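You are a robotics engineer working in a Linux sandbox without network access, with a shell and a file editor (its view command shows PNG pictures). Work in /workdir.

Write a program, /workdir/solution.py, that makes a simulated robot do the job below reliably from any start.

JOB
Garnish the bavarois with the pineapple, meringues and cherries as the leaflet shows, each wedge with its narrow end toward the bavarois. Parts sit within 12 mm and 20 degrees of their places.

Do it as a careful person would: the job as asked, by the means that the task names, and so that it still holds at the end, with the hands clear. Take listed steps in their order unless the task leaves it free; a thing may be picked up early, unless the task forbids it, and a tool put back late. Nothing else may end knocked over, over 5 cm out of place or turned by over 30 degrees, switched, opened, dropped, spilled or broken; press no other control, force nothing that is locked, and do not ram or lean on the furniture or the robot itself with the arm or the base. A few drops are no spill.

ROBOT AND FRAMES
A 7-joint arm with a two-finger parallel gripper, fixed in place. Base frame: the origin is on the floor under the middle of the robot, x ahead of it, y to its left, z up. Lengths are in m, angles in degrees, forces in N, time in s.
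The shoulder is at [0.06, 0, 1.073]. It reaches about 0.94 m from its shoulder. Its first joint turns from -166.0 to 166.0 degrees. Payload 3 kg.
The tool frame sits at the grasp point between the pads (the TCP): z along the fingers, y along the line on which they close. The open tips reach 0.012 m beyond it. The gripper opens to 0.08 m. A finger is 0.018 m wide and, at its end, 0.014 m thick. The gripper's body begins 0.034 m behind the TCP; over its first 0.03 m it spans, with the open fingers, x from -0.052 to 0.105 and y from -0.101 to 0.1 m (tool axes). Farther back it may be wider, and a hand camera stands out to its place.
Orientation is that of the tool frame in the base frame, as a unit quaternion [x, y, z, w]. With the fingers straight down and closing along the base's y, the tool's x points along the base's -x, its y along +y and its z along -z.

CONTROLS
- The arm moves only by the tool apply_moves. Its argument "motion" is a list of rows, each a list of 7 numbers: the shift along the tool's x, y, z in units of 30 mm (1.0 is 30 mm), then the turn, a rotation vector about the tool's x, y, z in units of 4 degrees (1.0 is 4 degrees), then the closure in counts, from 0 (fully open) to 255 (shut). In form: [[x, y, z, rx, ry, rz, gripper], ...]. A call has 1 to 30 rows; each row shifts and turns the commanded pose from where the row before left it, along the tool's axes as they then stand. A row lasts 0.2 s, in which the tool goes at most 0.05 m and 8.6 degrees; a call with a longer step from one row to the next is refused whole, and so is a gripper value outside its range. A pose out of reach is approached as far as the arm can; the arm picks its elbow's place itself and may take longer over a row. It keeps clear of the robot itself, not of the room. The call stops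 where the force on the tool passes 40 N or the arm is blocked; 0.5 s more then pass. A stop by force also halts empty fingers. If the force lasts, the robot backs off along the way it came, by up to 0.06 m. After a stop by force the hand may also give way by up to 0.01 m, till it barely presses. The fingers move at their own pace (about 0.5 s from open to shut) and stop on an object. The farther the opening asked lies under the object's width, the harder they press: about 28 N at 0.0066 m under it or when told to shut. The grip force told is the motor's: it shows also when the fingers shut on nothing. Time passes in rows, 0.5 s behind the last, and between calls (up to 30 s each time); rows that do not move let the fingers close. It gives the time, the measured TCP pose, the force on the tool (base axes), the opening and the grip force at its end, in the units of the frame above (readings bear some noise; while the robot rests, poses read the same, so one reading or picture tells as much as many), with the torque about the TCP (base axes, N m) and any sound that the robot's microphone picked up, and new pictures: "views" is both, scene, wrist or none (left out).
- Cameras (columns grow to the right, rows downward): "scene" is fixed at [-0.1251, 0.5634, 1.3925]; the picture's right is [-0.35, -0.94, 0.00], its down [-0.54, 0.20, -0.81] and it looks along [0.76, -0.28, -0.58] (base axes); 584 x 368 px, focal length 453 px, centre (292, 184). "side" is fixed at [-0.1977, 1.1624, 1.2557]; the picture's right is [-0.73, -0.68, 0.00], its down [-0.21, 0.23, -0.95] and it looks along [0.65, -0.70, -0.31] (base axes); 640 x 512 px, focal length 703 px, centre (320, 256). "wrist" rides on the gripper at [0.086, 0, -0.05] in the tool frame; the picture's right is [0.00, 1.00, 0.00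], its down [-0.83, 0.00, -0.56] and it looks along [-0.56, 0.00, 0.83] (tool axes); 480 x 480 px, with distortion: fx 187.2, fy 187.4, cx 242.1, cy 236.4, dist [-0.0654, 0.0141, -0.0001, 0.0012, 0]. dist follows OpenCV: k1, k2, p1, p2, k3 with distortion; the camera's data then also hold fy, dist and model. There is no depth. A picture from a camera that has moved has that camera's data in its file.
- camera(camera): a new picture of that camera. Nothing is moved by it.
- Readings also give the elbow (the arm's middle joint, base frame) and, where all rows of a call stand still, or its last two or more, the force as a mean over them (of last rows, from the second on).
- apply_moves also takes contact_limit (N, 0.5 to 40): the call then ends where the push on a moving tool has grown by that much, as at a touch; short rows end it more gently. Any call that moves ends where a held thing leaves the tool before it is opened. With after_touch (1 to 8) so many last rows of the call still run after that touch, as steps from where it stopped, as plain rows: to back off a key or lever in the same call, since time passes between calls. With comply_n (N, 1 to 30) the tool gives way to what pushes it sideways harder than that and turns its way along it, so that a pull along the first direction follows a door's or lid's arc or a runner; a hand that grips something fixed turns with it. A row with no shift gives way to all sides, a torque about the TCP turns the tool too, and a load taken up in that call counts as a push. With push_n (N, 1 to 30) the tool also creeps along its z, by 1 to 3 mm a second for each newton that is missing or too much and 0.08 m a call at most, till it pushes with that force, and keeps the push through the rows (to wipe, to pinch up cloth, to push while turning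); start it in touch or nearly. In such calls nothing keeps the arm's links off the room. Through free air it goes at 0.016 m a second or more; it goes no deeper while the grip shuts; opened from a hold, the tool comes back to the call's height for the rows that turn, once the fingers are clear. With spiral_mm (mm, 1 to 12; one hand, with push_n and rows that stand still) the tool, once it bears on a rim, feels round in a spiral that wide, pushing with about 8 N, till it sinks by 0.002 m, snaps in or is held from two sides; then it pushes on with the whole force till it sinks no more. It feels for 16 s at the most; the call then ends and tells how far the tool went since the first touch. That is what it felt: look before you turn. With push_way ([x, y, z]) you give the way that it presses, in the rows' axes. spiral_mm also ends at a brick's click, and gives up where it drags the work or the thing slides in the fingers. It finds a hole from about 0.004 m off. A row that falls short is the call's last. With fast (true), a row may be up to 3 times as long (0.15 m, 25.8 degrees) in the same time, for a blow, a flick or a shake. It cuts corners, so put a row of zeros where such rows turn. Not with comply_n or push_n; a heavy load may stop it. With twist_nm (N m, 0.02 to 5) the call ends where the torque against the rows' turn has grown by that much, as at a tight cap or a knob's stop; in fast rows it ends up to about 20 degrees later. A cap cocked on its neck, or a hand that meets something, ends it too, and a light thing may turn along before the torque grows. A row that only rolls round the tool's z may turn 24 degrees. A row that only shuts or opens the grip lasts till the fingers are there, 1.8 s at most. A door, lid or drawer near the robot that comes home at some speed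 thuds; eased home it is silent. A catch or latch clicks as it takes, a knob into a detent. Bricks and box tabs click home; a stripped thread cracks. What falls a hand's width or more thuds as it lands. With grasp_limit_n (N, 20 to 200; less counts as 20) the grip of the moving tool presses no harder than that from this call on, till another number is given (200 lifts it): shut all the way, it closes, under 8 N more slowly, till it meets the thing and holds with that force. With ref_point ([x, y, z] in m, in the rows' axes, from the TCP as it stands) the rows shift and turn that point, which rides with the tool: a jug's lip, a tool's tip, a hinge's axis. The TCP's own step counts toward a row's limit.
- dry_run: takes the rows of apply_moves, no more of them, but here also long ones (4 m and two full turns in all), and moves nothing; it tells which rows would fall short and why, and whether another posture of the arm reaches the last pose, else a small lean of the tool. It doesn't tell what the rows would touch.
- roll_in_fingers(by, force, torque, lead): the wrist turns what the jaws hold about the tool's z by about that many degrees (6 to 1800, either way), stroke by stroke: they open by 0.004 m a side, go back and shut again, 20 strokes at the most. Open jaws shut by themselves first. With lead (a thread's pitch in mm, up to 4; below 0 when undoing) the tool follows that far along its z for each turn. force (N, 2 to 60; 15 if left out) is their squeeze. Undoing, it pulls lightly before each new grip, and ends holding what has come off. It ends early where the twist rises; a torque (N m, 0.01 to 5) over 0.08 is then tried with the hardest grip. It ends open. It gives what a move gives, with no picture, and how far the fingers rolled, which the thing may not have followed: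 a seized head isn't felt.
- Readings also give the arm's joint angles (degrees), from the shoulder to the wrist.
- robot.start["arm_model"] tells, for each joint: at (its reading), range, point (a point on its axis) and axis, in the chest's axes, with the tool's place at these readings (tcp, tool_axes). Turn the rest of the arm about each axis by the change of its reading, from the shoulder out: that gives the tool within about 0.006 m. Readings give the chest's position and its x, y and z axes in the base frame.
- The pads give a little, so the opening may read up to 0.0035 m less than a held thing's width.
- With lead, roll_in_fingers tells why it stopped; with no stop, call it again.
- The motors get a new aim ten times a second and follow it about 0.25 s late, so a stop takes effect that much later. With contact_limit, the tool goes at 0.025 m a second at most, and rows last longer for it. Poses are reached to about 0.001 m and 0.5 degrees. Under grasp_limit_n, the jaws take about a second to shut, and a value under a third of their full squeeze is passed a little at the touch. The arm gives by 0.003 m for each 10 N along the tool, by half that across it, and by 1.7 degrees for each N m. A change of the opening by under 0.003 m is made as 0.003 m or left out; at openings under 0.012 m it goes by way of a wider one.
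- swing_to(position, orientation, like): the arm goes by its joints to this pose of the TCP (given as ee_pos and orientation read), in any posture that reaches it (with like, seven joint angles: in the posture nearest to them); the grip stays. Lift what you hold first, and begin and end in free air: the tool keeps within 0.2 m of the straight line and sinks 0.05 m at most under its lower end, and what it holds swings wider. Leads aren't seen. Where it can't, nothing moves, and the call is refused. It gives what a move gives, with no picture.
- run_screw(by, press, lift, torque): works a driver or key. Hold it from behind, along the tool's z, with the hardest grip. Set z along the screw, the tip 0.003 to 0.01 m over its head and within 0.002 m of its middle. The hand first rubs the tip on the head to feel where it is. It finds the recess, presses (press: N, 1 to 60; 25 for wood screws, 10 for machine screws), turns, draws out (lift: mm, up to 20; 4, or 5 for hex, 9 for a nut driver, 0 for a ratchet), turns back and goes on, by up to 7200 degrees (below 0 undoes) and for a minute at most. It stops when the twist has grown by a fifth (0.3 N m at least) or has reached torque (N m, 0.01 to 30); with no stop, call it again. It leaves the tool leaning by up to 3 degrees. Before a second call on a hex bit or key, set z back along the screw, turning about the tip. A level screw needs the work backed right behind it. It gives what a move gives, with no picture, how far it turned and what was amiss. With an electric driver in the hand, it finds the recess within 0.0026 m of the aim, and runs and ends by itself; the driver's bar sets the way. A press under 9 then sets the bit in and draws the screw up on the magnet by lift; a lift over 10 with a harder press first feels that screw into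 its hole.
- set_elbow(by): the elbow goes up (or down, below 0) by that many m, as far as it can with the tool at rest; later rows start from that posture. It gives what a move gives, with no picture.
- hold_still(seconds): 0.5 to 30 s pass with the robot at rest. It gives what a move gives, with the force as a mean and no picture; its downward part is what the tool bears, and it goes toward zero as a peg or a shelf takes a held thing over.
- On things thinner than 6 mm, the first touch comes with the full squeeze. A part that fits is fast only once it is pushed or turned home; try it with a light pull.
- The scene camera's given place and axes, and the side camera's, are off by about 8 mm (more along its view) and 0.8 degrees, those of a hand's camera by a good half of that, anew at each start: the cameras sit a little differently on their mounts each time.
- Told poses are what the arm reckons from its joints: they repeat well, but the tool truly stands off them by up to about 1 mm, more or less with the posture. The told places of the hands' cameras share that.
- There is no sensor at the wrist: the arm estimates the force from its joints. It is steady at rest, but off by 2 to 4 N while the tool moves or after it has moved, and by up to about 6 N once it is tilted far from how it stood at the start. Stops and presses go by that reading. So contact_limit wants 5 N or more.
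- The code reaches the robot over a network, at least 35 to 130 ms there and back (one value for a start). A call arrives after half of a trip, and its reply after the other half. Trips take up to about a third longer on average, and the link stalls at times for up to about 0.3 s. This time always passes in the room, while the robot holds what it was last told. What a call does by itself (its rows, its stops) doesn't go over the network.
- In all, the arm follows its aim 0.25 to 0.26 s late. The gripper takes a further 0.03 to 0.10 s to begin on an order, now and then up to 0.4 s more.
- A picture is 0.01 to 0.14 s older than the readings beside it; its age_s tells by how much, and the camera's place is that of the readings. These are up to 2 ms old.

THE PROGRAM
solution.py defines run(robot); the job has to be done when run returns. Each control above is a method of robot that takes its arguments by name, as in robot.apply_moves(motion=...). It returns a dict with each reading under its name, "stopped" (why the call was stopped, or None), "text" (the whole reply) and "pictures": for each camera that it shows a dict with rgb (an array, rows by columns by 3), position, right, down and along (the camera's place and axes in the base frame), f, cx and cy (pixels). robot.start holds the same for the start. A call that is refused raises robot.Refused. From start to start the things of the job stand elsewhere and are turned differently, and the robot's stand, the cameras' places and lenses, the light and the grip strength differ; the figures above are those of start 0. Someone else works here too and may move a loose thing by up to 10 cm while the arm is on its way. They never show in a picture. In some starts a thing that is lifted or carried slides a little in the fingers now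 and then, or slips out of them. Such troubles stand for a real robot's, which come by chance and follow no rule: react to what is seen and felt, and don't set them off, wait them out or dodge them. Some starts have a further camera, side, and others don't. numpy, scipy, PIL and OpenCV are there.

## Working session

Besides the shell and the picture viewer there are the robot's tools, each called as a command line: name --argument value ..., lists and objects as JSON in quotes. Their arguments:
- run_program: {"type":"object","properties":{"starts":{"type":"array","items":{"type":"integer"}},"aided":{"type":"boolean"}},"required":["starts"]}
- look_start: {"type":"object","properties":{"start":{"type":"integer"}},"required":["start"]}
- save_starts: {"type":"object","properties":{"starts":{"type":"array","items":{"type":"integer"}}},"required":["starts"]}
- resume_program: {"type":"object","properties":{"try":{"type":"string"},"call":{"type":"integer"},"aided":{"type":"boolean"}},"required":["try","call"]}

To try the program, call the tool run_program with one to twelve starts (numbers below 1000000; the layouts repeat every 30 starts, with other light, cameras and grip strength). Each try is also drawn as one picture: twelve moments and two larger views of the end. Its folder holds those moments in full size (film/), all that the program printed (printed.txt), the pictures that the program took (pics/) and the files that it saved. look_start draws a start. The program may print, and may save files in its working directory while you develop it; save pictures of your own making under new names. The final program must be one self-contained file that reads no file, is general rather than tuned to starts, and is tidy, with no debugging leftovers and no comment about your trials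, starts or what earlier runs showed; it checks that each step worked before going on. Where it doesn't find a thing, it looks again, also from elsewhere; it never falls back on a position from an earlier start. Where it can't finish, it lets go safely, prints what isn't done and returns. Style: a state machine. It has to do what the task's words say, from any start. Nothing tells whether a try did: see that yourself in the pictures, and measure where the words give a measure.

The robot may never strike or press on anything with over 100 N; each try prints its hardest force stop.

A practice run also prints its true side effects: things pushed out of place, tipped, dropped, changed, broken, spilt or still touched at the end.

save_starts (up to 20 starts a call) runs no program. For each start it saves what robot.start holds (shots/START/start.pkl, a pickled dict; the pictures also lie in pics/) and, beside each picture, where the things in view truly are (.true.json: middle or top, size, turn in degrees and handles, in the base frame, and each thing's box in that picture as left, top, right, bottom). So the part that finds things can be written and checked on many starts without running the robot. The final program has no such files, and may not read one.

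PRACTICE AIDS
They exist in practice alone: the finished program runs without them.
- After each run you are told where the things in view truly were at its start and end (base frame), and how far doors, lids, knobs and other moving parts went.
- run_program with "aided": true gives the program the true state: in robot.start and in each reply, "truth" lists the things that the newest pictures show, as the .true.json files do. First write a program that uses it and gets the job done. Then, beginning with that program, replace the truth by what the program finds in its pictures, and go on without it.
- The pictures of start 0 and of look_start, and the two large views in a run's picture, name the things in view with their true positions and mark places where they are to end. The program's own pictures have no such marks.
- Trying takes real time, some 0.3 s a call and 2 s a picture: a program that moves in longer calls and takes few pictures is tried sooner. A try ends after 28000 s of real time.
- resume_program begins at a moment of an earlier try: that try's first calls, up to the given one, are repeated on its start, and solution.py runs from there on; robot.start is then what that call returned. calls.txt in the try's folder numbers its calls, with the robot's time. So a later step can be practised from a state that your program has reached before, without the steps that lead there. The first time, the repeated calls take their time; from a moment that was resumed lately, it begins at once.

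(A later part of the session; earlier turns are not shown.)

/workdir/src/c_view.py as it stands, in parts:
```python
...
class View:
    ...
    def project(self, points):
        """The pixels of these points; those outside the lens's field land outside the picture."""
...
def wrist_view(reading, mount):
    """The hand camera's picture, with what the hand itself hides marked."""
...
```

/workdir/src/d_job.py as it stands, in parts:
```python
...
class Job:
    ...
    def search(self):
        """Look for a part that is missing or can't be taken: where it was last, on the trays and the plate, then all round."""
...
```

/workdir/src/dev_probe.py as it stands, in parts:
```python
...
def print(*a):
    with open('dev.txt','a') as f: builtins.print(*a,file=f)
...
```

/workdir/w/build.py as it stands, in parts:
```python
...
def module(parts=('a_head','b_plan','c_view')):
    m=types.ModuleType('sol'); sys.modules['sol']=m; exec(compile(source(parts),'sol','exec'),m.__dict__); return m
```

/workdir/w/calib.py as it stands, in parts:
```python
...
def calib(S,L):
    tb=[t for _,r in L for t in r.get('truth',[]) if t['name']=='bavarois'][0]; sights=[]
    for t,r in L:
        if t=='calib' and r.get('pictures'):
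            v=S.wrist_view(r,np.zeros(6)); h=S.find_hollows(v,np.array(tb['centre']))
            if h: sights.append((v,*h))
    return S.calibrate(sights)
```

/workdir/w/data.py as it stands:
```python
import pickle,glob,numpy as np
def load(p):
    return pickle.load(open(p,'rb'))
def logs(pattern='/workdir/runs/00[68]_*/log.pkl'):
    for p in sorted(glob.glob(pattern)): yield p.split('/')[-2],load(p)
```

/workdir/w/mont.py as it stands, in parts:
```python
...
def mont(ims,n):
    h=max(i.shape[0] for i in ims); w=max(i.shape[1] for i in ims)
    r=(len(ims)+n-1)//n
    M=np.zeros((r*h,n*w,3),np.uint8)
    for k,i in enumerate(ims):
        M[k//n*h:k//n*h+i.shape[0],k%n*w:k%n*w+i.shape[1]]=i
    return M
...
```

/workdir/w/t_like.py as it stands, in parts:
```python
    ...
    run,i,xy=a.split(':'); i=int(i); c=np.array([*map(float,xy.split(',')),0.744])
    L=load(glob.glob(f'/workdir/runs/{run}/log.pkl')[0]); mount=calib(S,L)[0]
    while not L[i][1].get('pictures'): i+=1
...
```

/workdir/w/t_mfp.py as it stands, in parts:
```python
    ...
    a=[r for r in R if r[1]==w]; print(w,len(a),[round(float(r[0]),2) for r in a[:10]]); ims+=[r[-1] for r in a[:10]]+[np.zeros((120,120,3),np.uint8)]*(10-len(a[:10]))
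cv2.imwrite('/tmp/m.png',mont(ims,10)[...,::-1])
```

```bash
cd /workdir && grep -l "left the tool" runs/*/dev.txt; for f in $(grep -l "left the tool" runs/0[0-3]*/dev.txt | grep -v 032); do echo $f; grep -B4 -A3 "left the tool" $f | cut -c1-220; done; grep -c "carry   > recover\|grasp   > recover" runs/*/dev.txt | grep -v ":0"
```

```text
runs/008_start15/dev.txt
runs/008_start20/dev.txt
runs/008_start22/dev.txt
runs/008_start4/dev.txt
runs/017_start20/dev.txt
runs/017_start29/dev.txt
runs/027_start5/dev.txt
runs/008_start15/dev.txt
    carry rel [ 1.3 -0.8  3.5] yaw -40.0 tilt 1 open 0.0265 3.7 F [-1.6, -0.3, 0.1]  []
    put rel [ 0.9 -0.6  3.6] yaw -40.0 tilt 1 open 0.0265 2.8 F [-0.7, -1.1, 0.2]  []
    placed err [ 0. -1.] [0.748, 0.775] yaw 139.0 tilt 0
meringue [0.804 0.176 0.744] -> [0.526 0.32  0.748] cost 0.56 lean 20 h 16.4 turn 172 142 t 128.3
    close rel [-0.   0.4  4.4] yaw -44.8 tilt 1 open 0.0226 2.1 F [0.2, -1.8, -1.0] stopped in row 2: the held thing left the tool; the commanded pose is now the measured one []
    lift rel [-10.1   0.4  32.4] yaw -44.8 tilt 0 open 0.026 0.0 F [0.6, -0.8, 0.5]  []
    carry rel [  80.  -102.2   58.5] yaw -128.0 tilt 0 open 0.026 0.2 F [0.0, -1.2, -0.1]  []
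meringue [0.804 0.175 0.744] -> [0.526 0.32  0.748] cost 0.56 lean 20 h 16.4 turn 172 142 t 146.4
runs/008_start20/dev.txt
    carry rel [-0.4  0.5  5.4] yaw -40.6 tilt 1 open 0.026 4.4 F [0.1, 1.2, 1.3]  []
    put rel [-0.3  0.6  5.7] yaw -39.6 tilt 0 open 0.026 4.7 F [-0.1, 1.0, 2.4]  []
    placed err [-0.3  0.7] [0.748, 0.775] yaw 140.0 tilt 0
meringue [0.606 0.625 0.744] -> [0.296 0.499 0.748] cost 0.86 lean -20 h 18.4 turn 15 -22 t 153.3
    close rel [ 0.  -0.1  6.8] yaw 96.1 tilt 0 open 0.026 0.0 F [1.3, 1.7, 2.0] stopped in row 2: the held thing left the tool; the commanded pose is now the measured one []
    lift rel [ 9.9  0.5 34.9] yaw 96.1 tilt 0 open 0.026 0.0 F [-0.5, 0.5, 1.2]  []
    carry rel [-78.1 100.7  61.1] yaw 51.8 tilt 0 open 0.026 0.1 F [0.9, -0.4, 1.2]  []
meringue [0.606 0.626 0.744] -> [0.296 0.499 0.748] cost 0.87 lean -20 h 18.4 turn 15 -22 t 168.6
runs/008_start22/dev.txt
    carry rel [ 2.8  0.5 11.7] yaw 0.0 tilt 0 open 0.023 19.7 F [-0.7, 0.1, 0.8]  []
    put rel [ 3.1  0.1 12.2] yaw 0.0 tilt 0 open 0.023 19.4 F [-1.9, 0.0, 1.2]  []
    placed err [0. 0.] [0.748, 0.764] yaw 0.0 tilt 0
meringue [0.608 0.578 0.744] -> [0.246 0.637 0.748] cost 0.67 lean 20 h 16.4 turn 172 59 t 102.8
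    close rel [ 0.7 -0.3  3.1] yaw -38.0 tilt 0 open 0.0224 15.9 F [-0.7, -1.5, 2.0] stopped in row 2: the held thing left the tool; the commanded pose is now the measured one []
    lift rel [-9.8 -0.4 32. ] yaw -38.0 tilt 0 open 0.0259 0.1 F [0.0, 0.9, 0.0]  []
    carry rel [ 164.3 -200.1   94.3] yaw 46.2 tilt 0 open 0.0259 0.0 F [0.3, 0.6, -1.6]  []
meringue [0.608 0.578 0.744] -> [0.246 0.637 0.748] cost 0.67 lean 20 h 16.4 turn 172 59 t 126.9
runs/008_start4/dev.txt
  ! put [-0.3 -1.5 -0.3] 0.4 [35.1, 60.3, 50.3, 96.0, -65.3, 71.8, -19.7] [-0.8, 0.7, 0.4] None []
    put rel [-0.8  0.9  3. ] yaw -116.5 tilt 3 open 0.0266 5.0 F [-0.8, 0.7, 0.4]  []
    placed err [-1.7 -1.3] [0.748, 0.775] yaw 61.0 tilt 0
meringue [0.649 0.62  0.744] -> [0.384 0.449 0.748] cost 0.99 lean 30 h 18.9 turn 187 -97 t 187.3
    close rel [-1.4 -0.8  5.5] yaw -45.0 tilt 0 open 0.0196 16.1 F [0.5, 0.1, 1.0] stopped in row 2: the held thing left the tool; the commanded pose is now the measured one []
    lift rel [-16.7  -0.9  33. ] yaw -45.0 tilt 0 open 0.0263 0.0 F [-0.1, 0.0, 0.2]  []
    carry rel [69.8 98.9 76.4] yaw 81.4 tilt 0 open 0.0263 0.0 F [-1.0, 1.2, -0.3]  []
meringue [0.648 0.621 0.744] -> [0.384 0.449 0.748] cost 1.04 lean 30 h 18.9 turn 187 -97 t 210.5
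runs/017_start20/dev.txt
  119   61 choose  > approach wedge [-0.018  0.595  0.744] -> [0.366 0.47  0.748] cost 0.85 lean -20 h 19.4 turn 19 33
  125   61 approach> align    err [-1.8  0.7] y-0 n 4414
  127   63 align   > grasp    err [-1.8  0.7] y-0 n 4414
  133   65 grasp   > carry    open 23.8/16.9 rel [ 0.1  1.  12.4] tilt 0
   ! carry 137.2 [0.3669, 0.4699, 0.7934] [0.2, 1.0, 2.1] 0.0095 0.0 ['stopped in row 18: the held thing left the tool; the commanded pose is now the measured one']
  137   68 carry   > recover  open 9.5/0.0 rel [102.8  -0.8  11.6] tilt 180
  142   69 recover > choose    n 4414
  142   73 choose  > approach wedge [0.369 0.376 0.74 ] -> [0.645 0.468 0.744] cost 0.93 lean 0 h 14.0 turn 35 137
runs/017_start29/dev.txt
  205  106 inspect > choose   placed [ 0.2 -1.4] n 4414
  205  108 choose  > approach meringue [0.846 0.012 0.744] -> [0.588 0.314 0.748] cost 0.51 lean 20 h 17.4 turn 180 59
  218  108 approach> align    err [ 1.  -1.6] n 4414
  220  111 align   > grasp    err [ 0.9 -1.7] n 4414
   ! grasp 224.3 [0.8461, 0.0113, 0.7619] [-1.4, -1.8, -1.6] 0.0232 2.1 ['stopped in row 2: the held thing left the tool; the commanded pose is now the measured one']
  226  113 grasp   > recover  open 23.6/0.0 rel [-1.   1.7 30.6] tilt 0
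  231  116 recover > choose    n 4414
  231  120 choose  > approach meringue [0.855 0.013 0.744] -> [0.588 0.314 0.748] cost 0.58 lean 20 h 17.4 turn 180 59
runs/027_start5/dev.txt
   45   19 approach> align    err [-0.5 -0.4] y-1 n 4414
   47   21 align   > grasp    err [-0.5 -0.2] y-1 n 4414
   52   23 grasp   > carry    open 23.8/20.1 rel [-0.8  0.4  8.6] tilt 0
   57   26 carry   > place    open 23.8/20.7 rel [-1.2  0.8  8.2] tilt 0
   ! carry 58.4 [0.4152, 0.5177, 0.7826] [0.8, 0.7, 1.5] 0.0213 0.0 ['stopped in row 2: the held thing left the tool; the commanded pose is now the measured one']
   ! carry 59.7 [0.4153, 0.5184, 0.7793] [-0.1, -0.3, 3.9] 0.0213 0.2 ["stopped in row 4: the force on the tool changed by as much as was asked; the commanded pose now lies on the row's line, as far along as the tool got
   62   27 place   > inspect  
   64   32 inspect > choose   placed [7.7 4.5] y-2 n 4414
runs/017_start20/dev.txt:2
runs/017_start29/dev.txt:16
runs/027_start7/dev.txt:3
runs/031_start25/dev.txt:1
runs/032_start1/dev.txt:9
runs/032_start2/dev.txt:6
runs/032_start3/dev.txt:6
runs/032_start5/dev.txt:5
runs/032_start6/dev.txt:6
runs/032_start8/dev.txt:5
```

```bash
cd /workdir && cat > w/endstate.py <<'E'
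# endstate.py RUN : last true state of each garnish relative to the plate
import sys; sys.path.insert(0,'/workdir/w')
from data import *
for d in sorted(glob.glob(f'/workdir/runs/{sys.argv[1]}*')):
    L=load(d+'/log.pkl'); 
    print(d.split('/')[-1]); seen=set()
    for i,(t,r) in enumerate(L):
        T=r.get('truth',[]); b=[x for x in T if 'bavarois' in x['name']]
        if b: B=np.array(b[0]['centre'])
        for x in T:
            if x['name'].split()[-1] in('wedge','meringue','ring','cherry') and t in('search','recover') and r.get('pictures'):
                c=np.array(x['centre']); rr=np.hypot(*(c-B)[:2])
                if (0.06<rr<0.095 or x['tilt']>15 and 'cherry' not in x['name']) and (k:=(x['name'],*np.round(c,2))) not in seen:
                    seen.add(k); print('  ',i,t,x['name'],c,'r %.4f'%rr,'tilt',x['tilt'],'yaw',x['yaw'],x.get('size'))
E
python3 w/endstate.py 032; python3 - <<'E'
import sys; sys.path.insert(0,'/workdir/w')
from data import *
L=load('/workdir/runs/032_start2/log.pkl')
for x in L[0][1]['truth']:
    if 'bavar' in x['name'] or 'plate' in x['name']: print(x)
E
```

```text
032_start1
   101 recover pineapple wedge [0.119 0.529 0.753] r 0.1998 tilt 90 yaw -63.0 [0.026, 0.027, 0.016]
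   279 recover meringue [0.394 0.619 0.761] r 0.0940 tilt 0 yaw -69.0 [0.028, 0.027, 0.027]
   498 recover cocktail cherry [0.401 0.571 0.757] r 0.0861 tilt 180 yaw 152.0 [0.02, 0.02, 0.018]
   514 search pineapple wedge [0.    0.582 0.757] r 0.3153 tilt 90 yaw -177.0 [0.026, 0.027, 0.016]
032_start2
   148 recover meringue [0.676 0.162 0.749] r 0.1663 tilt 131 yaw -175.0 [0.028, 0.027, 0.027]
   235 recover meringue [0.521 0.122 0.757] r 0.0920 tilt 131 yaw 139.0 [0.028, 0.027, 0.027]
032_start3
   233 search meringue [0.694 0.529 0.753] r 0.3346 tilt 131 yaw 57.0 [0.028, 0.027, 0.027]
   233 search meringue [0.617 0.548 0.753] r 0.2644 tilt 131 yaw -121.0 [0.028, 0.027, 0.027]
   268 search meringue [0.429 0.397 0.758] r 0.0956 tilt 119 yaw -88.0 [0.028, 0.027, 0.027]
   299 search meringue [0.298 0.402 0.757] r 0.0940 tilt 131 yaw 122.0 [0.028, 0.027, 0.027]
032_start5
   47 recover pineapple wedge [0.193 0.502 0.761] r 0.1230 tilt 24 yaw 141.0 [0.026, 0.027, 0.016]
   65 recover pineapple wedge [0.195 0.505 0.76 ] r 0.1207 tilt 21 yaw 133.0 [0.026, 0.027, 0.016]
032_start6
   157 recover meringue [ 0.553 -0.206  0.761] r 0.0878 tilt 0 yaw -73.0 [0.028, 0.027, 0.027]
   485 recover cocktail cherry [ 0.6   -0.348  0.758] r 0.0849 tilt 133 yaw 11.0 [0.02, 0.02, 0.018]
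032_start8
   35 recover pineapple wedge [0.514 0.265 0.756] r 0.0948 tilt 0 yaw -33.0 [0.026, 0.027, 0.016]
   236 recover pineapple ring [0.534 0.277 0.765] r 0.1000 tilt 27 yaw -59.0 [0.054, 0.051, 0.015]
```

```bash
cd /workdir && awk '$2>=130 && $2<=330 || /DROP|!/' runs/032_start3/dev.txt | cut -c1-190 | sed -n 3,75p
```

```text
   DROP at [0.1782, 0.4782, 0.7896] None set()
   ! carry 84.4 [0.1782, 0.4782, 0.7896] [0.3, 0.9, -1.0] 0.0213 0.0 []
   DROP at [0.5036, 0.5456, 0.8507] None set()
   ! carry 231.9 [0.5036, 0.5456, 0.8507] [-0.2, 1.3, 1.5] 0.0263 0.1 []
  232  133 carry   > recover  open 26.3/0.1 rel [ 11.8 -37.9 104.4] tilt 0
  238  134 recover > choose    n 4414
  238  138 choose  > approach meringue [0.618 0.464 0.744] -> [0.433 0.537 0.748] cost 0.44 lean 20 h 17.4 turn 97 -7
  245  138 approach> align    err [2.  0.2] n 4414
  247  140 align   > grasp    err [2.  0.4] n 4414
  266  142 grasp   > carry    open 27.4/2.2 rel [1.4 0.2 4.6] tilt 0
  270  155 carry   > place    open 27.4/1.4 rel [ 0.9 -1.3  4.6] tilt 1
  274  156 place   > inspect  
  276  159 inspect > choose   placed [-0.3 -1.2] n 4414
  276  161 choose  > approach meringue [0.706 0.489 0.744] -> [0.295 0.537 0.748] cost 0.57 lean 20 h 17.4 turn 157 67
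  285  161 approach> align    err [1.2 1.3] n 4414
  287  163 align   > grasp    err [1.4 1.1] n 4414
  308  165 grasp   > carry    open 26.3/2.5 rel [0.2 1.  4.5] tilt 0
  312  186 carry   > place    open 26.3/2.0 rel [ 1.1 -0.2  5.1] tilt 1
  317  187 place   > inspect  
  319  190 inspect > choose   placed [ 1.3 -0.9] n 4414
  319  192 choose  > approach meringue [0.688 0.549 0.744] -> [0.434 0.399 0.748] cost 0.96 lean -25 h 17.7 turn 45 90
  326  192 approach> align    err [ 2.2 -1.6] n 4414
  328  194 align   > grasp    err [ 2.2 -1.6] n 4414
  342  196 grasp   > recover  open 26.6/0.2 rel [ 1.8 -1.   4.9] tilt 0
  351  210 recover > choose    n 4414
  351  215 choose  > approach meringue [0.56  0.532 0.744] -> [0.295 0.398 0.748] cost 1.02 lean 15 h 16.9 turn 59 164
  357  215 approach> align    err [1.7 1.2] n 4414
  359  217 align   > grasp    err [1.7 0.8] n 4414
  366  219 grasp   > carry    open 29.1/3.9 rel [ 3.1 -1.7  5.1] tilt 3
  371  224 carry   > place    open 27.7/0.0 rel [ 88.4 -98.8  53.2] tilt 0
  375  225 place   > inspect  
  381  228 inspect > choose   placed [  0.9 137.7] n 4314
  381  232 choose  > search   
  389  232 search  > choose    n 4414
  389  236 choose  > approach meringue [0.687 0.527 0.744] -> [0.295 0.398 0.748] cost 0.76 lean 15 h 16.9 turn 164 164
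  395  236 approach> align    err [7.1 4.5] tilt131 n 4414
  398  238 align   > choose   err [7.1 4.5] tilt131 n 4314
  398  241 choose  > search   
  402  241 search  > choose    n 4414
  402  243 choose  > approach meringue [0.619 0.548 0.744] -> [0.434 0.399 0.748] cost 0.96 lean 30 h 19.4 turn -112 -89
  416  243 approach> align    err [-3.5  2.1] tilt131 n 4414
  417  246 align   > grasp    err [-3.5  2.1] tilt131 n 4414
  434  248 grasp   > carry    open 27.4/1.4 rel [-1.1 -4.1  9.7] tilt 119
  437  259 carry   > place    open 27.4/2.0 rel [-1.1 -4.1 10.7] tilt 119
  441  260 place   > inspect  
  444  263 inspect > choose   placed [-4.7 -1.6] tilt119 n 4414
  444  265 choose  > approach meringue [0.686 0.529 0.744] -> [0.295 0.398 0.748] cost 1.13 lean -20 h 17.4 turn 15 -15
  450  265 approach> choose   err [ 7.7 -0. ] tilt131 n 4314
  450  267 choose  > search   
  455  267 search  > choose    n 4414
  455  269 choose  > approach meringue [0.686 0.529 0.744] -> [0.295 0.398 0.748] cost 1.16 lean -20 h 17.4 turn -30 -15
  463  269 approach> choose   err [7.8 0.1] tilt131 n 4314
  463  271 choose  > search   
  469  271 search  > choose    n 4414
  469  273 choose  > approach meringue [0.687 0.529 0.744] -> [0.295 0.398 0.748] cost 1.26 lean 15 h 16.9 turn 164 164
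  475  273 approach> align    err [7.  4.1] tilt131 n 4414
  478  275 align   > choose   err [7.  4.1] tilt131 n 4314
  478  278 choose  > search   
  480  278 search  > choose    n 4414
  480  280 choose  > approach meringue [0.687 0.529 0.744] -> [0.295 0.398 0.748] cost 1.33 lean 20 h 17.4 turn 119 164
  485  280 approach> align    err [7.  5.2] tilt131 n 4414
  486  282 align   > grasp    err [7.  5.4] tilt131 n 4414
  493  284 grasp   > carry    open 28.0/1.4 rel [ 4.2 -1.1  9.7] tilt 131
  498  289 carry   > place    open 28.0/1.6 rel [ 2.8 -0.9  9. ] tilt 131
  502  290 place   > inspect  
  504  293 inspect > choose   placed [2.9 3.7] tilt131 n 4414
  504  295 choose  > approach meringue [0.437 0.389 0.748] -> [0.434 0.399 0.748] cost 0.73 lean 30 h 17.9 turn -89 -89
  516  295 approach> choose   err [-8.4  8.2] tilt119 n 4314
  516  298 choose  > search   
  519  298 search  > choose    n 4414
  519  300 choose  > approach ring [0.11  0.56  0.744] -> [0.364 0.468 0.818] cost 0.20 lean 0 h 16.0 turn 15 22
  525  300 approach> align    err [ 1.7 -0.4] n 4414
  527  302 align   > grasp    err [ 1.9 -0.2] n 4414
```

```bash
cd /workdir && cat > w/show2.py <<'E'
# show2.py RUN:idx:x,y,z ... : crops from several runs in one sheet
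import sys; sys.path.insert(0,'/workdir/w')
from data import *; from build import *; from calib import calib; from mont import mont
import cv2
S=module(); ims=[]; cache={}
for a in sys.argv[1:]:
    run,i,c=a.split(':'); c=np.array(eval(c)); i=int(i)
    if run not in cache:
        L=load(glob.glob(f'/workdir/runs/{run}/log.pkl')[0]); cache[run]=L,calib(S,L)[0]
    L,mount=cache[run]
    while not L[i][1].get('pictures'): i+=1
    t,r=L[i]; v=S.wrist_view(r,mount); im=v.picture['rgb'].copy()
    m=v.project(c); h=0.045*187/np.linalg.norm(c-v.position)
    im=cv2.warpAffine(im,np.array([[h/120,0,m[0]-h],[0,h/120,m[1]-h]]),(240,240),flags=cv2.INTER_CUBIC|cv2.WARP_INVERSE_MAP)
    cv2.putText(im,'%s %d %s'%(run[4:],i,t),(2,12),0,0.45,(255,0,0)); ims.append(im)
cv2.imwrite('/tmp/m.png',mont(ims,min(len(ims),5))[...,::-1])
E
python3 w/show2.py 032_start1:101:0.119,0.529,0.753 032_start1:279:0.394,0.619,0.761 032_start1:498:0.401,0.571,0.757 032_start1:514:0,0.582,0.757 032_start2:148:0.676,0.162,0.749 032_start2:235:0.521,0.122,0.757 032_start3:233:0.694,0.529,0.753 032_start3:233:0.617,0.548,0.753 032_start3:268:0.429,0.397,0.758 032_start5:47:0.193,0.502,0.761 032_start6:157:0.553,-0.206,0.761 032_start6:485:0.6,-0.348,0.758 032_start8:35:0.514,0.265,0.756 032_start8:236:0.534,0.277,0.765
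```

```text
(no output)
```

View /tmp/m.png

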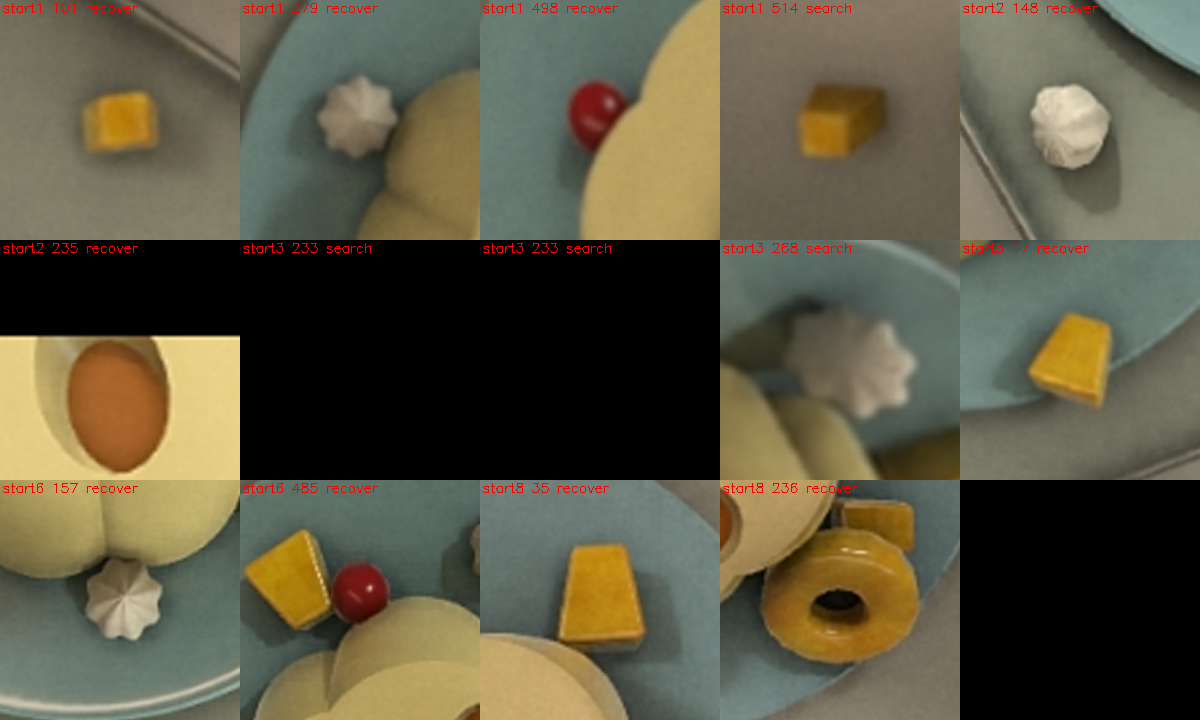

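```bash
cd /workdir && cat > w/seq.py <<'E'
# seq.py RUNDIR i0 i1 : grip readings with the nearest garnish relative to the tool
import sys; sys.path.insert(0,'/workdir/w')
from data import *
from scipy.spatial.transform import Rotation as R
L=load(f'/workdir/runs/{sys.argv[1]}/log.pkl')
for i in range(int(sys.argv[2]),int(sys.argv[3])):
    t,r=L[i]; p=np.array(r['ee_pos']); A=R.from_quat(r['orientation']).as_matrix()
    T=[x for x in r.get('truth',[]) if x['name'].split()[-1] in('wedge','meringue','ring','cherry')]
    x=min(T,key=lambda x:np.linalg.norm(x['centre']-p),default=None)
    print(i,t,r['clock'],p.round(4),'open %.1f F %.1f'%(1000*r['opening'],r['grasp_force']),r['ft_force'],(x['name'][-6:],(A.T@(x['centre']-p)*1000).round(1).tolist(),'yaw-rel %.0f'%((x['yaw']-np.degrees(np.arctan2(A[1,1],A[0,1])))%45),x['tilt']) if x else '',r.get('stopped') or '',r.get('sound') or '')
E
python3 w/seq.py 032_start3 196 226 | cut -c1-170; grep -n -B3 -A3 recover runs/031_start25/dev.txt | cut -c1-150
```

```text
196 grasp 330.2 [0.688  0.5487 0.7626] open 42.3 F 0.0 [0.7, -0.5, -0.2] ('ringue', [2.0, -2.0, 5.3], 'yaw-rel 19', 0)  
197 grasp 331.2 [0.688  0.5487 0.7627] open 33.3 F 0.0 [0.7, -0.5, -0.1] ('ringue', [2.0, -2.0, 5.4], 'yaw-rel 19', 0)  
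198 grasp 332.1 [0.688  0.5487 0.7627] open 28.3 F 0.1 [0.8, -0.6, -0.2] ('ringue', [2.1, -1.0, 5.3], 'yaw-rel 19', 0)  
199 grasp 332.9 [0.688  0.5487 0.7627] open 32.2 F 0.0 [0.8, -0.6, -0.2] ('ringue', [2.1, -1.0, 5.3], 'yaw-rel 19', 0)  
200 grasp 333.7 [0.688  0.5487 0.7627] open 27.4 F 0.1 [0.7, -0.5, -0.2] ('ringue', [2.1, -1.0, 5.3], 'yaw-rel 19', 0)  
201 grasp 334.6 [0.688  0.5487 0.7627] open 32.2 F 0.1 [0.7, -0.5, -0.1] ('ringue', [2.1, -1.0, 5.3], 'yaw-rel 19', 0)  
202 grasp 335.6 [0.688  0.5487 0.7627] open 27.4 F 0.1 [0.7, -0.6, -0.1] ('ringue', [2.1, -1.0, 5.3], 'yaw-rel 19', 0)  
203 grasp 336.6 [0.688  0.5487 0.7627] open 32.2 F 0.0 [0.7, -0.5, -0.2] ('ringue', [2.1, -1.0, 5.3], 'yaw-rel 19', 0)  
204 grasp 337.4 [0.688  0.5487 0.7627] open 27.4 F 0.0 [0.7, -0.6, -0.1] ('ringue', [2.1, -1.0, 5.3], 'yaw-rel 19', 0)  
205 grasp 338.3 [0.688  0.5487 0.7627] open 31.4 F 0.0 [0.8, -0.5, -0.1] ('ringue', [2.1, -1.0, 5.3], 'yaw-rel 19', 0)  
206 grasp 339.3 [0.688  0.5487 0.7627] open 26.6 F 0.5 [0.7, -0.6, -0.1] ('ringue', [1.7, -1.0, 4.4], 'yaw-rel 19', 0)  
207 grasp 340.3 [0.688  0.5487 0.7627] open 31.4 F 0.0 [0.8, -0.6, -0.1] ('ringue', [2.1, -1.0, 5.3], 'yaw-rel 19', 0)  
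208 grasp 341.3 [0.688  0.5487 0.7626] open 26.6 F 1.2 [0.8, -0.6, 0.0] ('ringue', [2.0, -1.0, 5.2], 'yaw-rel 18', 0)  
209 grasp 342.2 [0.688  0.5486 0.7682] open 26.6 F 0.2 [0.2, -1.8, -0.2] ('ringue', [1.8, -1.0, 4.9], 'yaw-rel 18', 0)  
210 recover 343.4 [0.688  0.5486 0.7636] open 26.6 F 0.4 [-0.1, -1.9, -0.2] ('ringue', [1.9, -1.0, 5.3], 'yaw-rel 18', 0)  
211 recover 344.4 [0.688  0.5486 0.7637] open 41.7 F 0.0 [-0.2, -1.9, -0.2] ('ringue', [2.4, -1.0, 6.3], 'yaw-rel 18', 0)  
212 recover 345.7 [0.688  0.5482 0.8033] open 41.7 F 0.2 [0.1, -0.4, -1.3] ('ringue', [18.8, -0.8, 42.3], 'yaw-rel 18', 0)  
213 recover 350.8 [0.6189 0.5349 0.8743] open 41.7 F 0.1 [1.0, 0.3, 1.2] ('ringue', [-83.8, -8.6, 99.0], 'yaw-rel 8', 0)  
214 recover 350.8 [0.6189 0.5349 0.8743] open 41.7 F 0.1 [1.0, 0.3, 1.2] ('ringue', [-83.8, -8.6, 99.0], 'yaw-rel 8', 0)  
215 hover 357.1 [0.5602 0.532  0.816 ] open 41.7 F 0.0 [0.7, 0.0, 1.7] ('ringue', [-15.5, -2.6, 56.9], 'yaw-rel 2', 0)  
216 hover 357.1 [0.5602 0.532  0.816 ] open 41.7 F 0.0 [0.7, 0.0, 1.7] ('ringue', [-15.5, -2.6, 56.9], 'yaw-rel 2', 0)  
217 near 359.1 [0.5614 0.532  0.7917] open 41.7 F 0.1 [0.7, 0.3, 1.9] ('ringue', [-9.5, -1.6, 33.4], 'yaw-rel 2', 0)  
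218 near 359.1 [0.5614 0.532  0.7917] open 41.7 F 0.1 [0.7, 0.3, 1.9] ('ringue', [-9.5, -1.6, 33.4], 'yaw-rel 2', 0)  
219 grasp 362.1 [0.5619 0.5327 0.7615] open 41.7 F 0.0 [0.1, -0.5, 1.1] ('ringue', [-1.1, -1.1, 4.4], 'yaw-rel 2', 0)  
220 grasp 363.1 [0.5618 0.5327 0.7615] open 32.8 F 0.0 [0.1, -0.5, 0.9] ('ringue', [-0.8, -2.2, 4.4], 'yaw-rel 2', 0)  
221 grasp 363.9 [0.5617 0.5328 0.7616] open 29.1 F 4.2 [-0.1, 0.2, 1.0] ('ringue', [2.6, -2.3, 4.4], 'yaw-rel 16', 0)  
222 grasp 364.9 [0.5617 0.5322 0.767 ] open 29.1 F 4.1 [0.3, 0.2, -0.5] ('ringue', [2.8, -2.2, 4.9], 'yaw-rel 17', 2)  
223 grasp 366.0 [0.5621 0.5326 0.7861] open 29.1 F 3.9 [-0.4, -0.3, -0.2] ('ringue', [3.1, -1.7, 5.1], 'yaw-rel 18', 3)  
224 carry 371.1 [0.2948 0.3961 0.79  ] open 27.7 F 0.0 [0.1, -1.0, 1.8] (' wedge', [19.6, -69.5, 40.1], 'yaw-rel 43', 0)  
225 place 373.0 [0.295  0.3975 0.767 ] open 27.7 F 0.1 [0.6, -0.3, 1.1] (' wedge', [24.3, -68.4, 18.1], 'yaw-rel 43', 0)  
39-  187  100 choose  > approach meringue [ 0.489 -0.501  0.744] -> [ 0.537 -0.196  0.748] cost 0.44 lean 20 h 17.4 turn 7 67
40-  194  100 approach> align    err [0.4 0.3] n 4414
41-  196  102 align   > grasp    err [0.4 0.1] n 4414
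42:  204  104 grasp   > recover  open 27.6/0.2 rel [-0.1 -0.1  4.2] tilt 0
43:  210  110 recover > choose    n 4414
44-  210  115 choose  > approach meringue [ 0.491 -0.592  0.744] -> [ 0.537 -0.196  0.748] cost 0.47 lean 20 h 17.4 turn 97 67
45-  218  115 approach> align    err [ 0.1 -1.3] n 4414
46-  220  117 align   > grasp    err [ 0.3 -1.2] n 4414
```

```bash
cd /workdir && cat > w/merstat.py <<'E'
import glob,re,sys
rows=[]
for d in sorted(sum((glob.glob(f'/workdir/runs/{p}*') for p in sys.argv[1].split(',')),[])):
    try: T=open(d+'/dev.txt').read().split('\n')
    except: continue
    kind=None;g=None
    for l in T:
        m=re.search(r'choose  > approach (\w+)',l)
        if m: kind=m[1]
        if kind!='meringue': continue
        m=re.search(r'grasp   > (\w+) +open (\S+)/(\S+)',l)
        if m:
            g=(float(m[2]),float(m[3]))
            if m[1]!='carry': rows.append((*g,-1,d[-11:]))
        if 'DROP' in l: g=None
        m=re.search(r'carry   > (\w+) +open (\S+)/(\S+) rel \[(.*?)\]',l)
        if m and g: rows.append((*g,float(m[3]),d[-11:] if max(abs(float(x)) for x in m[4].split())>12 else ''))
rows.sort()
print(len(rows)); print(' | '.join('%.1f %.1f>%.1f%s'%r for r in rows))
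E
python3 w/merstat.py 027,030,031,032
```

```text
134
26.2 1.2>2.3 | 26.2 1.3>1.6 | 26.2 1.8>1.0 | 26.2 1.9>1.7 | 26.2 2.0>2.1 | 26.2 2.0>2.4 | 26.2 2.1>2.4 | 26.2 2.2>3.0 | 26.2 2.6>1.8 | 26.2 2.7>1.7 | 26.2 3.0>2.2 | 26.2 6.7>7.0 | 26.3 2.0>1.7 | 26.3 2.1>2.0 | 26.3 2.5>2.0 | 26.3 2.5>2.3 | 26.3 4.5>4.2 | 26.4 1.5>1.8 | 26.4 1.7>1.0 | 26.4 1.7>1.8 | 26.4 1.9>2.4 | 26.4 2.5>1.7 | 26.4 4.9>4.5 | 26.4 6.6>6.4 | 26.5 1.2>1.7 | 26.5 1.6>2.6 | 26.5 1.7>1.7 | 26.5 5.9>5.8 | 26.6 0.2>-1.0/032_start3 | 26.6 0.7>0.4 | 26.6 0.7>1.1 | 26.6 1.0>0.9 | 26.6 1.3>1.1 | 26.6 1.6>1.4 | 26.6 1.6>1.7 | 26.6 1.7>1.1 | 26.6 1.7>1.5 | 26.6 1.9>1.7 | 26.6 2.4>2.8 | 26.7 0.7>0.7 | 26.7 0.7>0.9 | 26.7 0.9>0.7 | 26.7 1.3>1.4 | 26.7 1.7>1.6 | 26.7 1.7>2.0 | 26.7 2.6>2.5 | 26.8 0.6>1.6 | 26.8 1.0>1.8 | 26.8 1.4>1.5 | 26.8 1.5>0.9 | 26.8 1.5>1.3 | 26.8 1.7>0.7 | 26.8 4.4>4.8 | 26.9 1.2>1.2 | 26.9 1.3>2.1 | 26.9 2.2>2.0 | 26.9 2.3>2.0 | 27.0 0.9>1.5 | 27.0 1.1>1.1 | 27.0 1.1>1.1 | 27.0 1.2>1.1 | 27.0 1.3>1.2 | 27.0 1.6>1.5 | 27.0 1.9>1.6 | 27.0 2.0>1.9 | 27.0 4.9>4.5 | 27.1 0.9>0.6 | 27.1 1.8>1.5 | 27.1 1.8>2.2 | 27.1 2.0>1.7 | 27.2 1.6>1.6 | 27.2 2.0>1.3 | 27.2 2.2>2.0 | 27.2 2.4>2.1 | 27.3 1.5>2.3 | 27.3 1.6>1.5 | 27.3 1.6>1.9 | 27.3 1.8>1.3 | 27.3 1.8>1.9 | 27.3 1.9>1.5 | 27.3 2.1>1.9 | 27.3 2.1>2.1 | 27.3 2.2>2.1 | 27.4 0.2>0.1030_start18 | 27.4 0.6>0.2 | 27.4 1.0>1.0 | 27.4 1.0>1.2 | 27.4 1.1>0.9 | 27.4 1.2>1.6 | 27.4 1.4>1.5 | 27.4 1.4>2.0 | 27.4 1.5>0.9 | 27.4 1.5>1.2 | 27.4 1.6>1.8 | 27.4 1.6>2.0 | 27.4 1.7>1.5 | 27.4 1.8>1.5 | 27.4 2.0>2.2 | 27.4 2.2>1.4 | 27.4 2.2>1.4 | 27.4 2.2>1.6 | 27.4 2.2>1.8 | 27.4 2.3>1.6 | 27.4 2.3>1.8 | 27.4 2.6>2.1 | 27.5 1.3>1.4 | 27.5 1.3>2.0 | 27.5 1.4>1.4 | 27.5 1.6>1.8 | 27.5 1.7>1.8 | 27.5 1.8>2.0 | 27.5 2.3>1.9 | 27.6 0.1>0.0/030_start7 | 27.6 0.2>-1.0031_start25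 | 27.6 0.9>1.0 | 27.6 1.0>0.8 | 27.6 1.0>1.4 | 27.6 1.4>0.8 | 27.6 1.4>1.5 | 27.6 1.5>1.8 | 27.6 1.6>1.3 | 27.6 1.6>1.8 | 27.6 1.6>2.3 | 27.6 1.7>1.6 | 27.6 2.1>2.1 | 27.6 2.1>2.2 | 27.6 2.2>2.4 | 27.7 0.5>0.3 | 27.7 0.9>1.5 | 27.7 1.4>1.0 | 27.7 1.9>0.8 | 27.8 2.0>2.5 | 28.0 1.4>1.6 | 29.1 3.9>0.0/032_start3
```

```bash
cd /workdir && git status 2>/dev/null | head -2; cp -r src src_bak_032; cat w/build.py w/calib.py w/t_fp.py; python3 - <<'E'
import sys; sys.path.insert(0,'/workdir/w')
from data import *
L=load('/workdir/runs/032_start2/log.pkl')
for x in L[20][1]['truth']:
    if x['name'].split()[-1] not in('wedge','meringue','ring','cherry'): print(x)
E
grep -v "^   !" runs/032_start8/dev.txt | sed -n 6,22p | cut -c1-160
```

```text
import sys,types
def source(parts): return ''.join(open(f'/workdir/src/{p}.py').read() for p in parts)
def module(parts=('a_head','b_plan','c_view')):
    m=types.ModuleType('sol'); sys.modules['sol']=m; exec(compile(source(parts),'sol','exec'),m.__dict__); return m
import numpy as np
def calib(S,L):
    tb=[t for _,r in L for t in r.get('truth',[]) if t['name']=='bavarois'][0]; sights=[]
    for t,r in L:
        if t=='calib' and r.get('pictures'):
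            v=S.wrist_view(r,np.zeros(6)); h=S.find_hollows(v,np.array(tb['centre']))
            if h: sights.append((v,*h))
    return S.calibrate(sights)
# all detections of a kind in views, true / false scores
import sys,time; sys.path.insert(0,'/workdir/w')
from data import *; from build import *; from calib import calib; from mont import mont
import cv2,collections,os
from multiprocessing import Pool
S=module(); exec(os.environ.get('X',''),S.__dict__); cv2.setNumThreads(1)
N={'pineapple wedge':S.WEDGE,'meringue':S.MERINGUE,'pineapple ring':S.RING,'cocktail cherry':S.CHERRY}
def world_of(L,site):
    T=L[0][1]['truth']; W=S.World(plate=site)
    v=next(r for t,r in L if t=='overview' and r.get('pictures'))
    return W,v
def one(path):
    L=load(path); name=path.split('/')[-2]; mount,site,e=calib(S,L); rec=[]; seen=set()
    W=S.World(plate=site); ov=next(r for t,r in L if t=='overview' and r.get('pictures'))
    W.leaflet=S.find_leaflet(S.wrist_view(ov,mount),site)[1]
    tr={}
    for t,r in L:
        for th in r.get('truth',[]):
            if 'tray' in th['name']: tr.setdefault(tuple(np.round(th['centre'][:2],1)),th)
    W.trays=[S.Site(S.at_height(th['centre'],S.TRAY_Z),th['yaw']) for th in tr.values()]
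    for i,(t,r) in enumerate(L):
        if not r.get('pictures') or t not in TAGS: continue
        key=tuple(np.round(r['ee_pos'],2))+(t,)
        if key in seen: continue
        seen.add(key)
        v=S.wrist_view(r,mount); W.parts=[]; log=[]
        fp=S.find_parts
        def spy(*a,**k):
            f=fp(*a,**k); log.extend(f); return f
        S.find_parts=spy; shown=S.observe(W,v); S.find_parts=fp
        T=[(N[th['name']],S.at_height(th['centre'],th['foot_top_z'][0]),th) for th in r['truth'] if th['name'] in N]
        def crop(c,p,txt):
            u,w=np.clip(v.project(c+0.01*S.UP).astype(int),40,440); im=cv2.resize(v.picture['rgb'][w-40:w+40,u-40:u+40],None,fx=1.5,fy=1.5,interpolation=cv2.INTER_CUBIC)
            if p:
                for q in S.outline(v,p)[0][::2]: cv2.circle(im,tuple(np.round((q-[u-40,w-40]+0.5)*1.5-0.5).astype(int)),0,(0,0,255))
            cv2.putText(im,txt,(2,10),0,0.36,(255,0,0)); return im
        for p in shown:
            sc=next(s for s,q in log if q is p)
            d=min([np.linalg.norm(c-p.pos) for k,c,th in T if k is p.kind],default=1)
            th=min([x for x in T if x[0] is p.kind],key=lambda x:np.linalg.norm(x[1]-p.pos),default=[0,0,{'yaw':0}])[2]; dy=abs(S.wrap(th['yaw']-p.yaw))*(p.kind is S.WEDGE)
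            rec.append((p.kind.name,'true' if d<0.007 and dy<12 else 'false',sc,crop(p.pos,p,'%s %s%d %s %.2f'%(name[-2:],t[:2],i,p.kind.name[0],sc)),1000*d,dy))
        for k,c,th in T:
            q=S.Part(k,c,th['yaw'])
            if (c[2]<0.79 and S.exposure(v,q)>S.FULL_VIEW) and not any(p.kind is k and np.linalg.norm(p.pos-c)<0.009 for p in shown):
                rec.append((k.name,'miss',0,crop(c,None,'%s %s%d %s miss'%(name[-2:],t[:2],i,k.name[0])),0,0))
    return rec
TAGS=(sys.argv[2] if len(sys.argv)>2 else 'tray,hover,check').split(',')
if __name__=='__main__':
    paths=sorted(sum((glob.glob(f'/workdir/runs/{p}*/log.pkl') for p in sys.argv[1].split(',')),[]))
    R=sum(Pool(2).map(one,paths),[]); G=collections.defaultdict(list)
    for r in R: G[r[:2]].append((r[2],r[4],r[5]))
    for k in sorted(G): print('%-9s %-6s n %3d'%(*k,len(G[k])),np.percentile(np.array(G[k])[:,0],[0,5,25,50,75,95,100]).round(2),*(('err',np.percentile(np.array(G[k])[:,1],[50,90,100]).round(1),np.percentile(np.array(G[k])[:,2],[50,90,100]).round(1)) if k[1]=='true' else ()))
    F=sorted([r for r in R if r[1]=='false'],key=lambda r:-r[2])[:20]; M=[r for r in R if r[1]=='miss']; M=M[::max(1,len(M)//20)][:20]
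    M+=sorted([r for r in R if r[1]=='true' and r[0]!='meringue'],key=lambda r:r[2])[:int(os.environ.get('LOW',0))]
    if F+M: cv2.imwrite('/tmp/m.png',mont([r[3] for r in F+M],10)[...,::-1])
{'name': 'baking tray', 'centre': [0.711, 0.008, 0.746], 'size': [0.2, 0.25, 0.012], 'yaw': -46.0, 'tilt': 0, 'foot_top_z': [0.74, 0.752]}
{'name': 'bavarois', 'centre': [0.518, 0.214, 0.779], 'size': [0.264, 0.264, 0.078], 'yaw': -45.0, 'tilt': 0, 'foot_top_z': [0.74, 0.818]}
   52   25 align   > grasp    err [-0.7  0.5] y0 n 4414
   58   27 grasp   > carry    open 24.1/15.8 rel [-0.6  0.6  8.8] tilt 0
   DROP at [0.5522, 0.2172, 0.8501] None set()
   63   31 carry   > recover  open 21.3/0.0 rel [ 18.7  30.2 106.5] tilt 0
   69   32 recover > choose    n 4414
   69   36 choose  > search   
  219   36 search  > choose    n 4414
  219   85 choose  > approach meringue [0.714 0.045 0.744] -> [0.653 0.178 0.748] cost 0.45 lean 20 h 17.4 turn 0 -14
  234   85 approach> choose   err [44.9 44.3] n 4414
  234   87 choose  > approach meringue [ 0.714 -0.025  0.744] -> [0.653 0.178 0.748] cost 0.46 lean 20 h 17.4 turn -29 -14
  244   87 approach> align    err [-1.   1.8] n 4414
  245   89 align   > grasp    err [-1.   1.8] n 4414
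  254   91 grasp   > carry    open 27.4/0.6 rel [ 1.4 -0.2  4.7] tilt 0
   DROP at [0.7051, 0.0362, 0.7901] None set()
  256   98 carry   > recover  open 27.4/0.1 rel [-39.8 -52.6  20.7] tilt 0
  262   99 recover > choose    n 4414
  262  103 choose  > approach meringue [ 0.713 -0.025  0.744] -> [0.653 0.178 0.748] cost 0.47 lean 20 h 17.4 turn 127 -14
```

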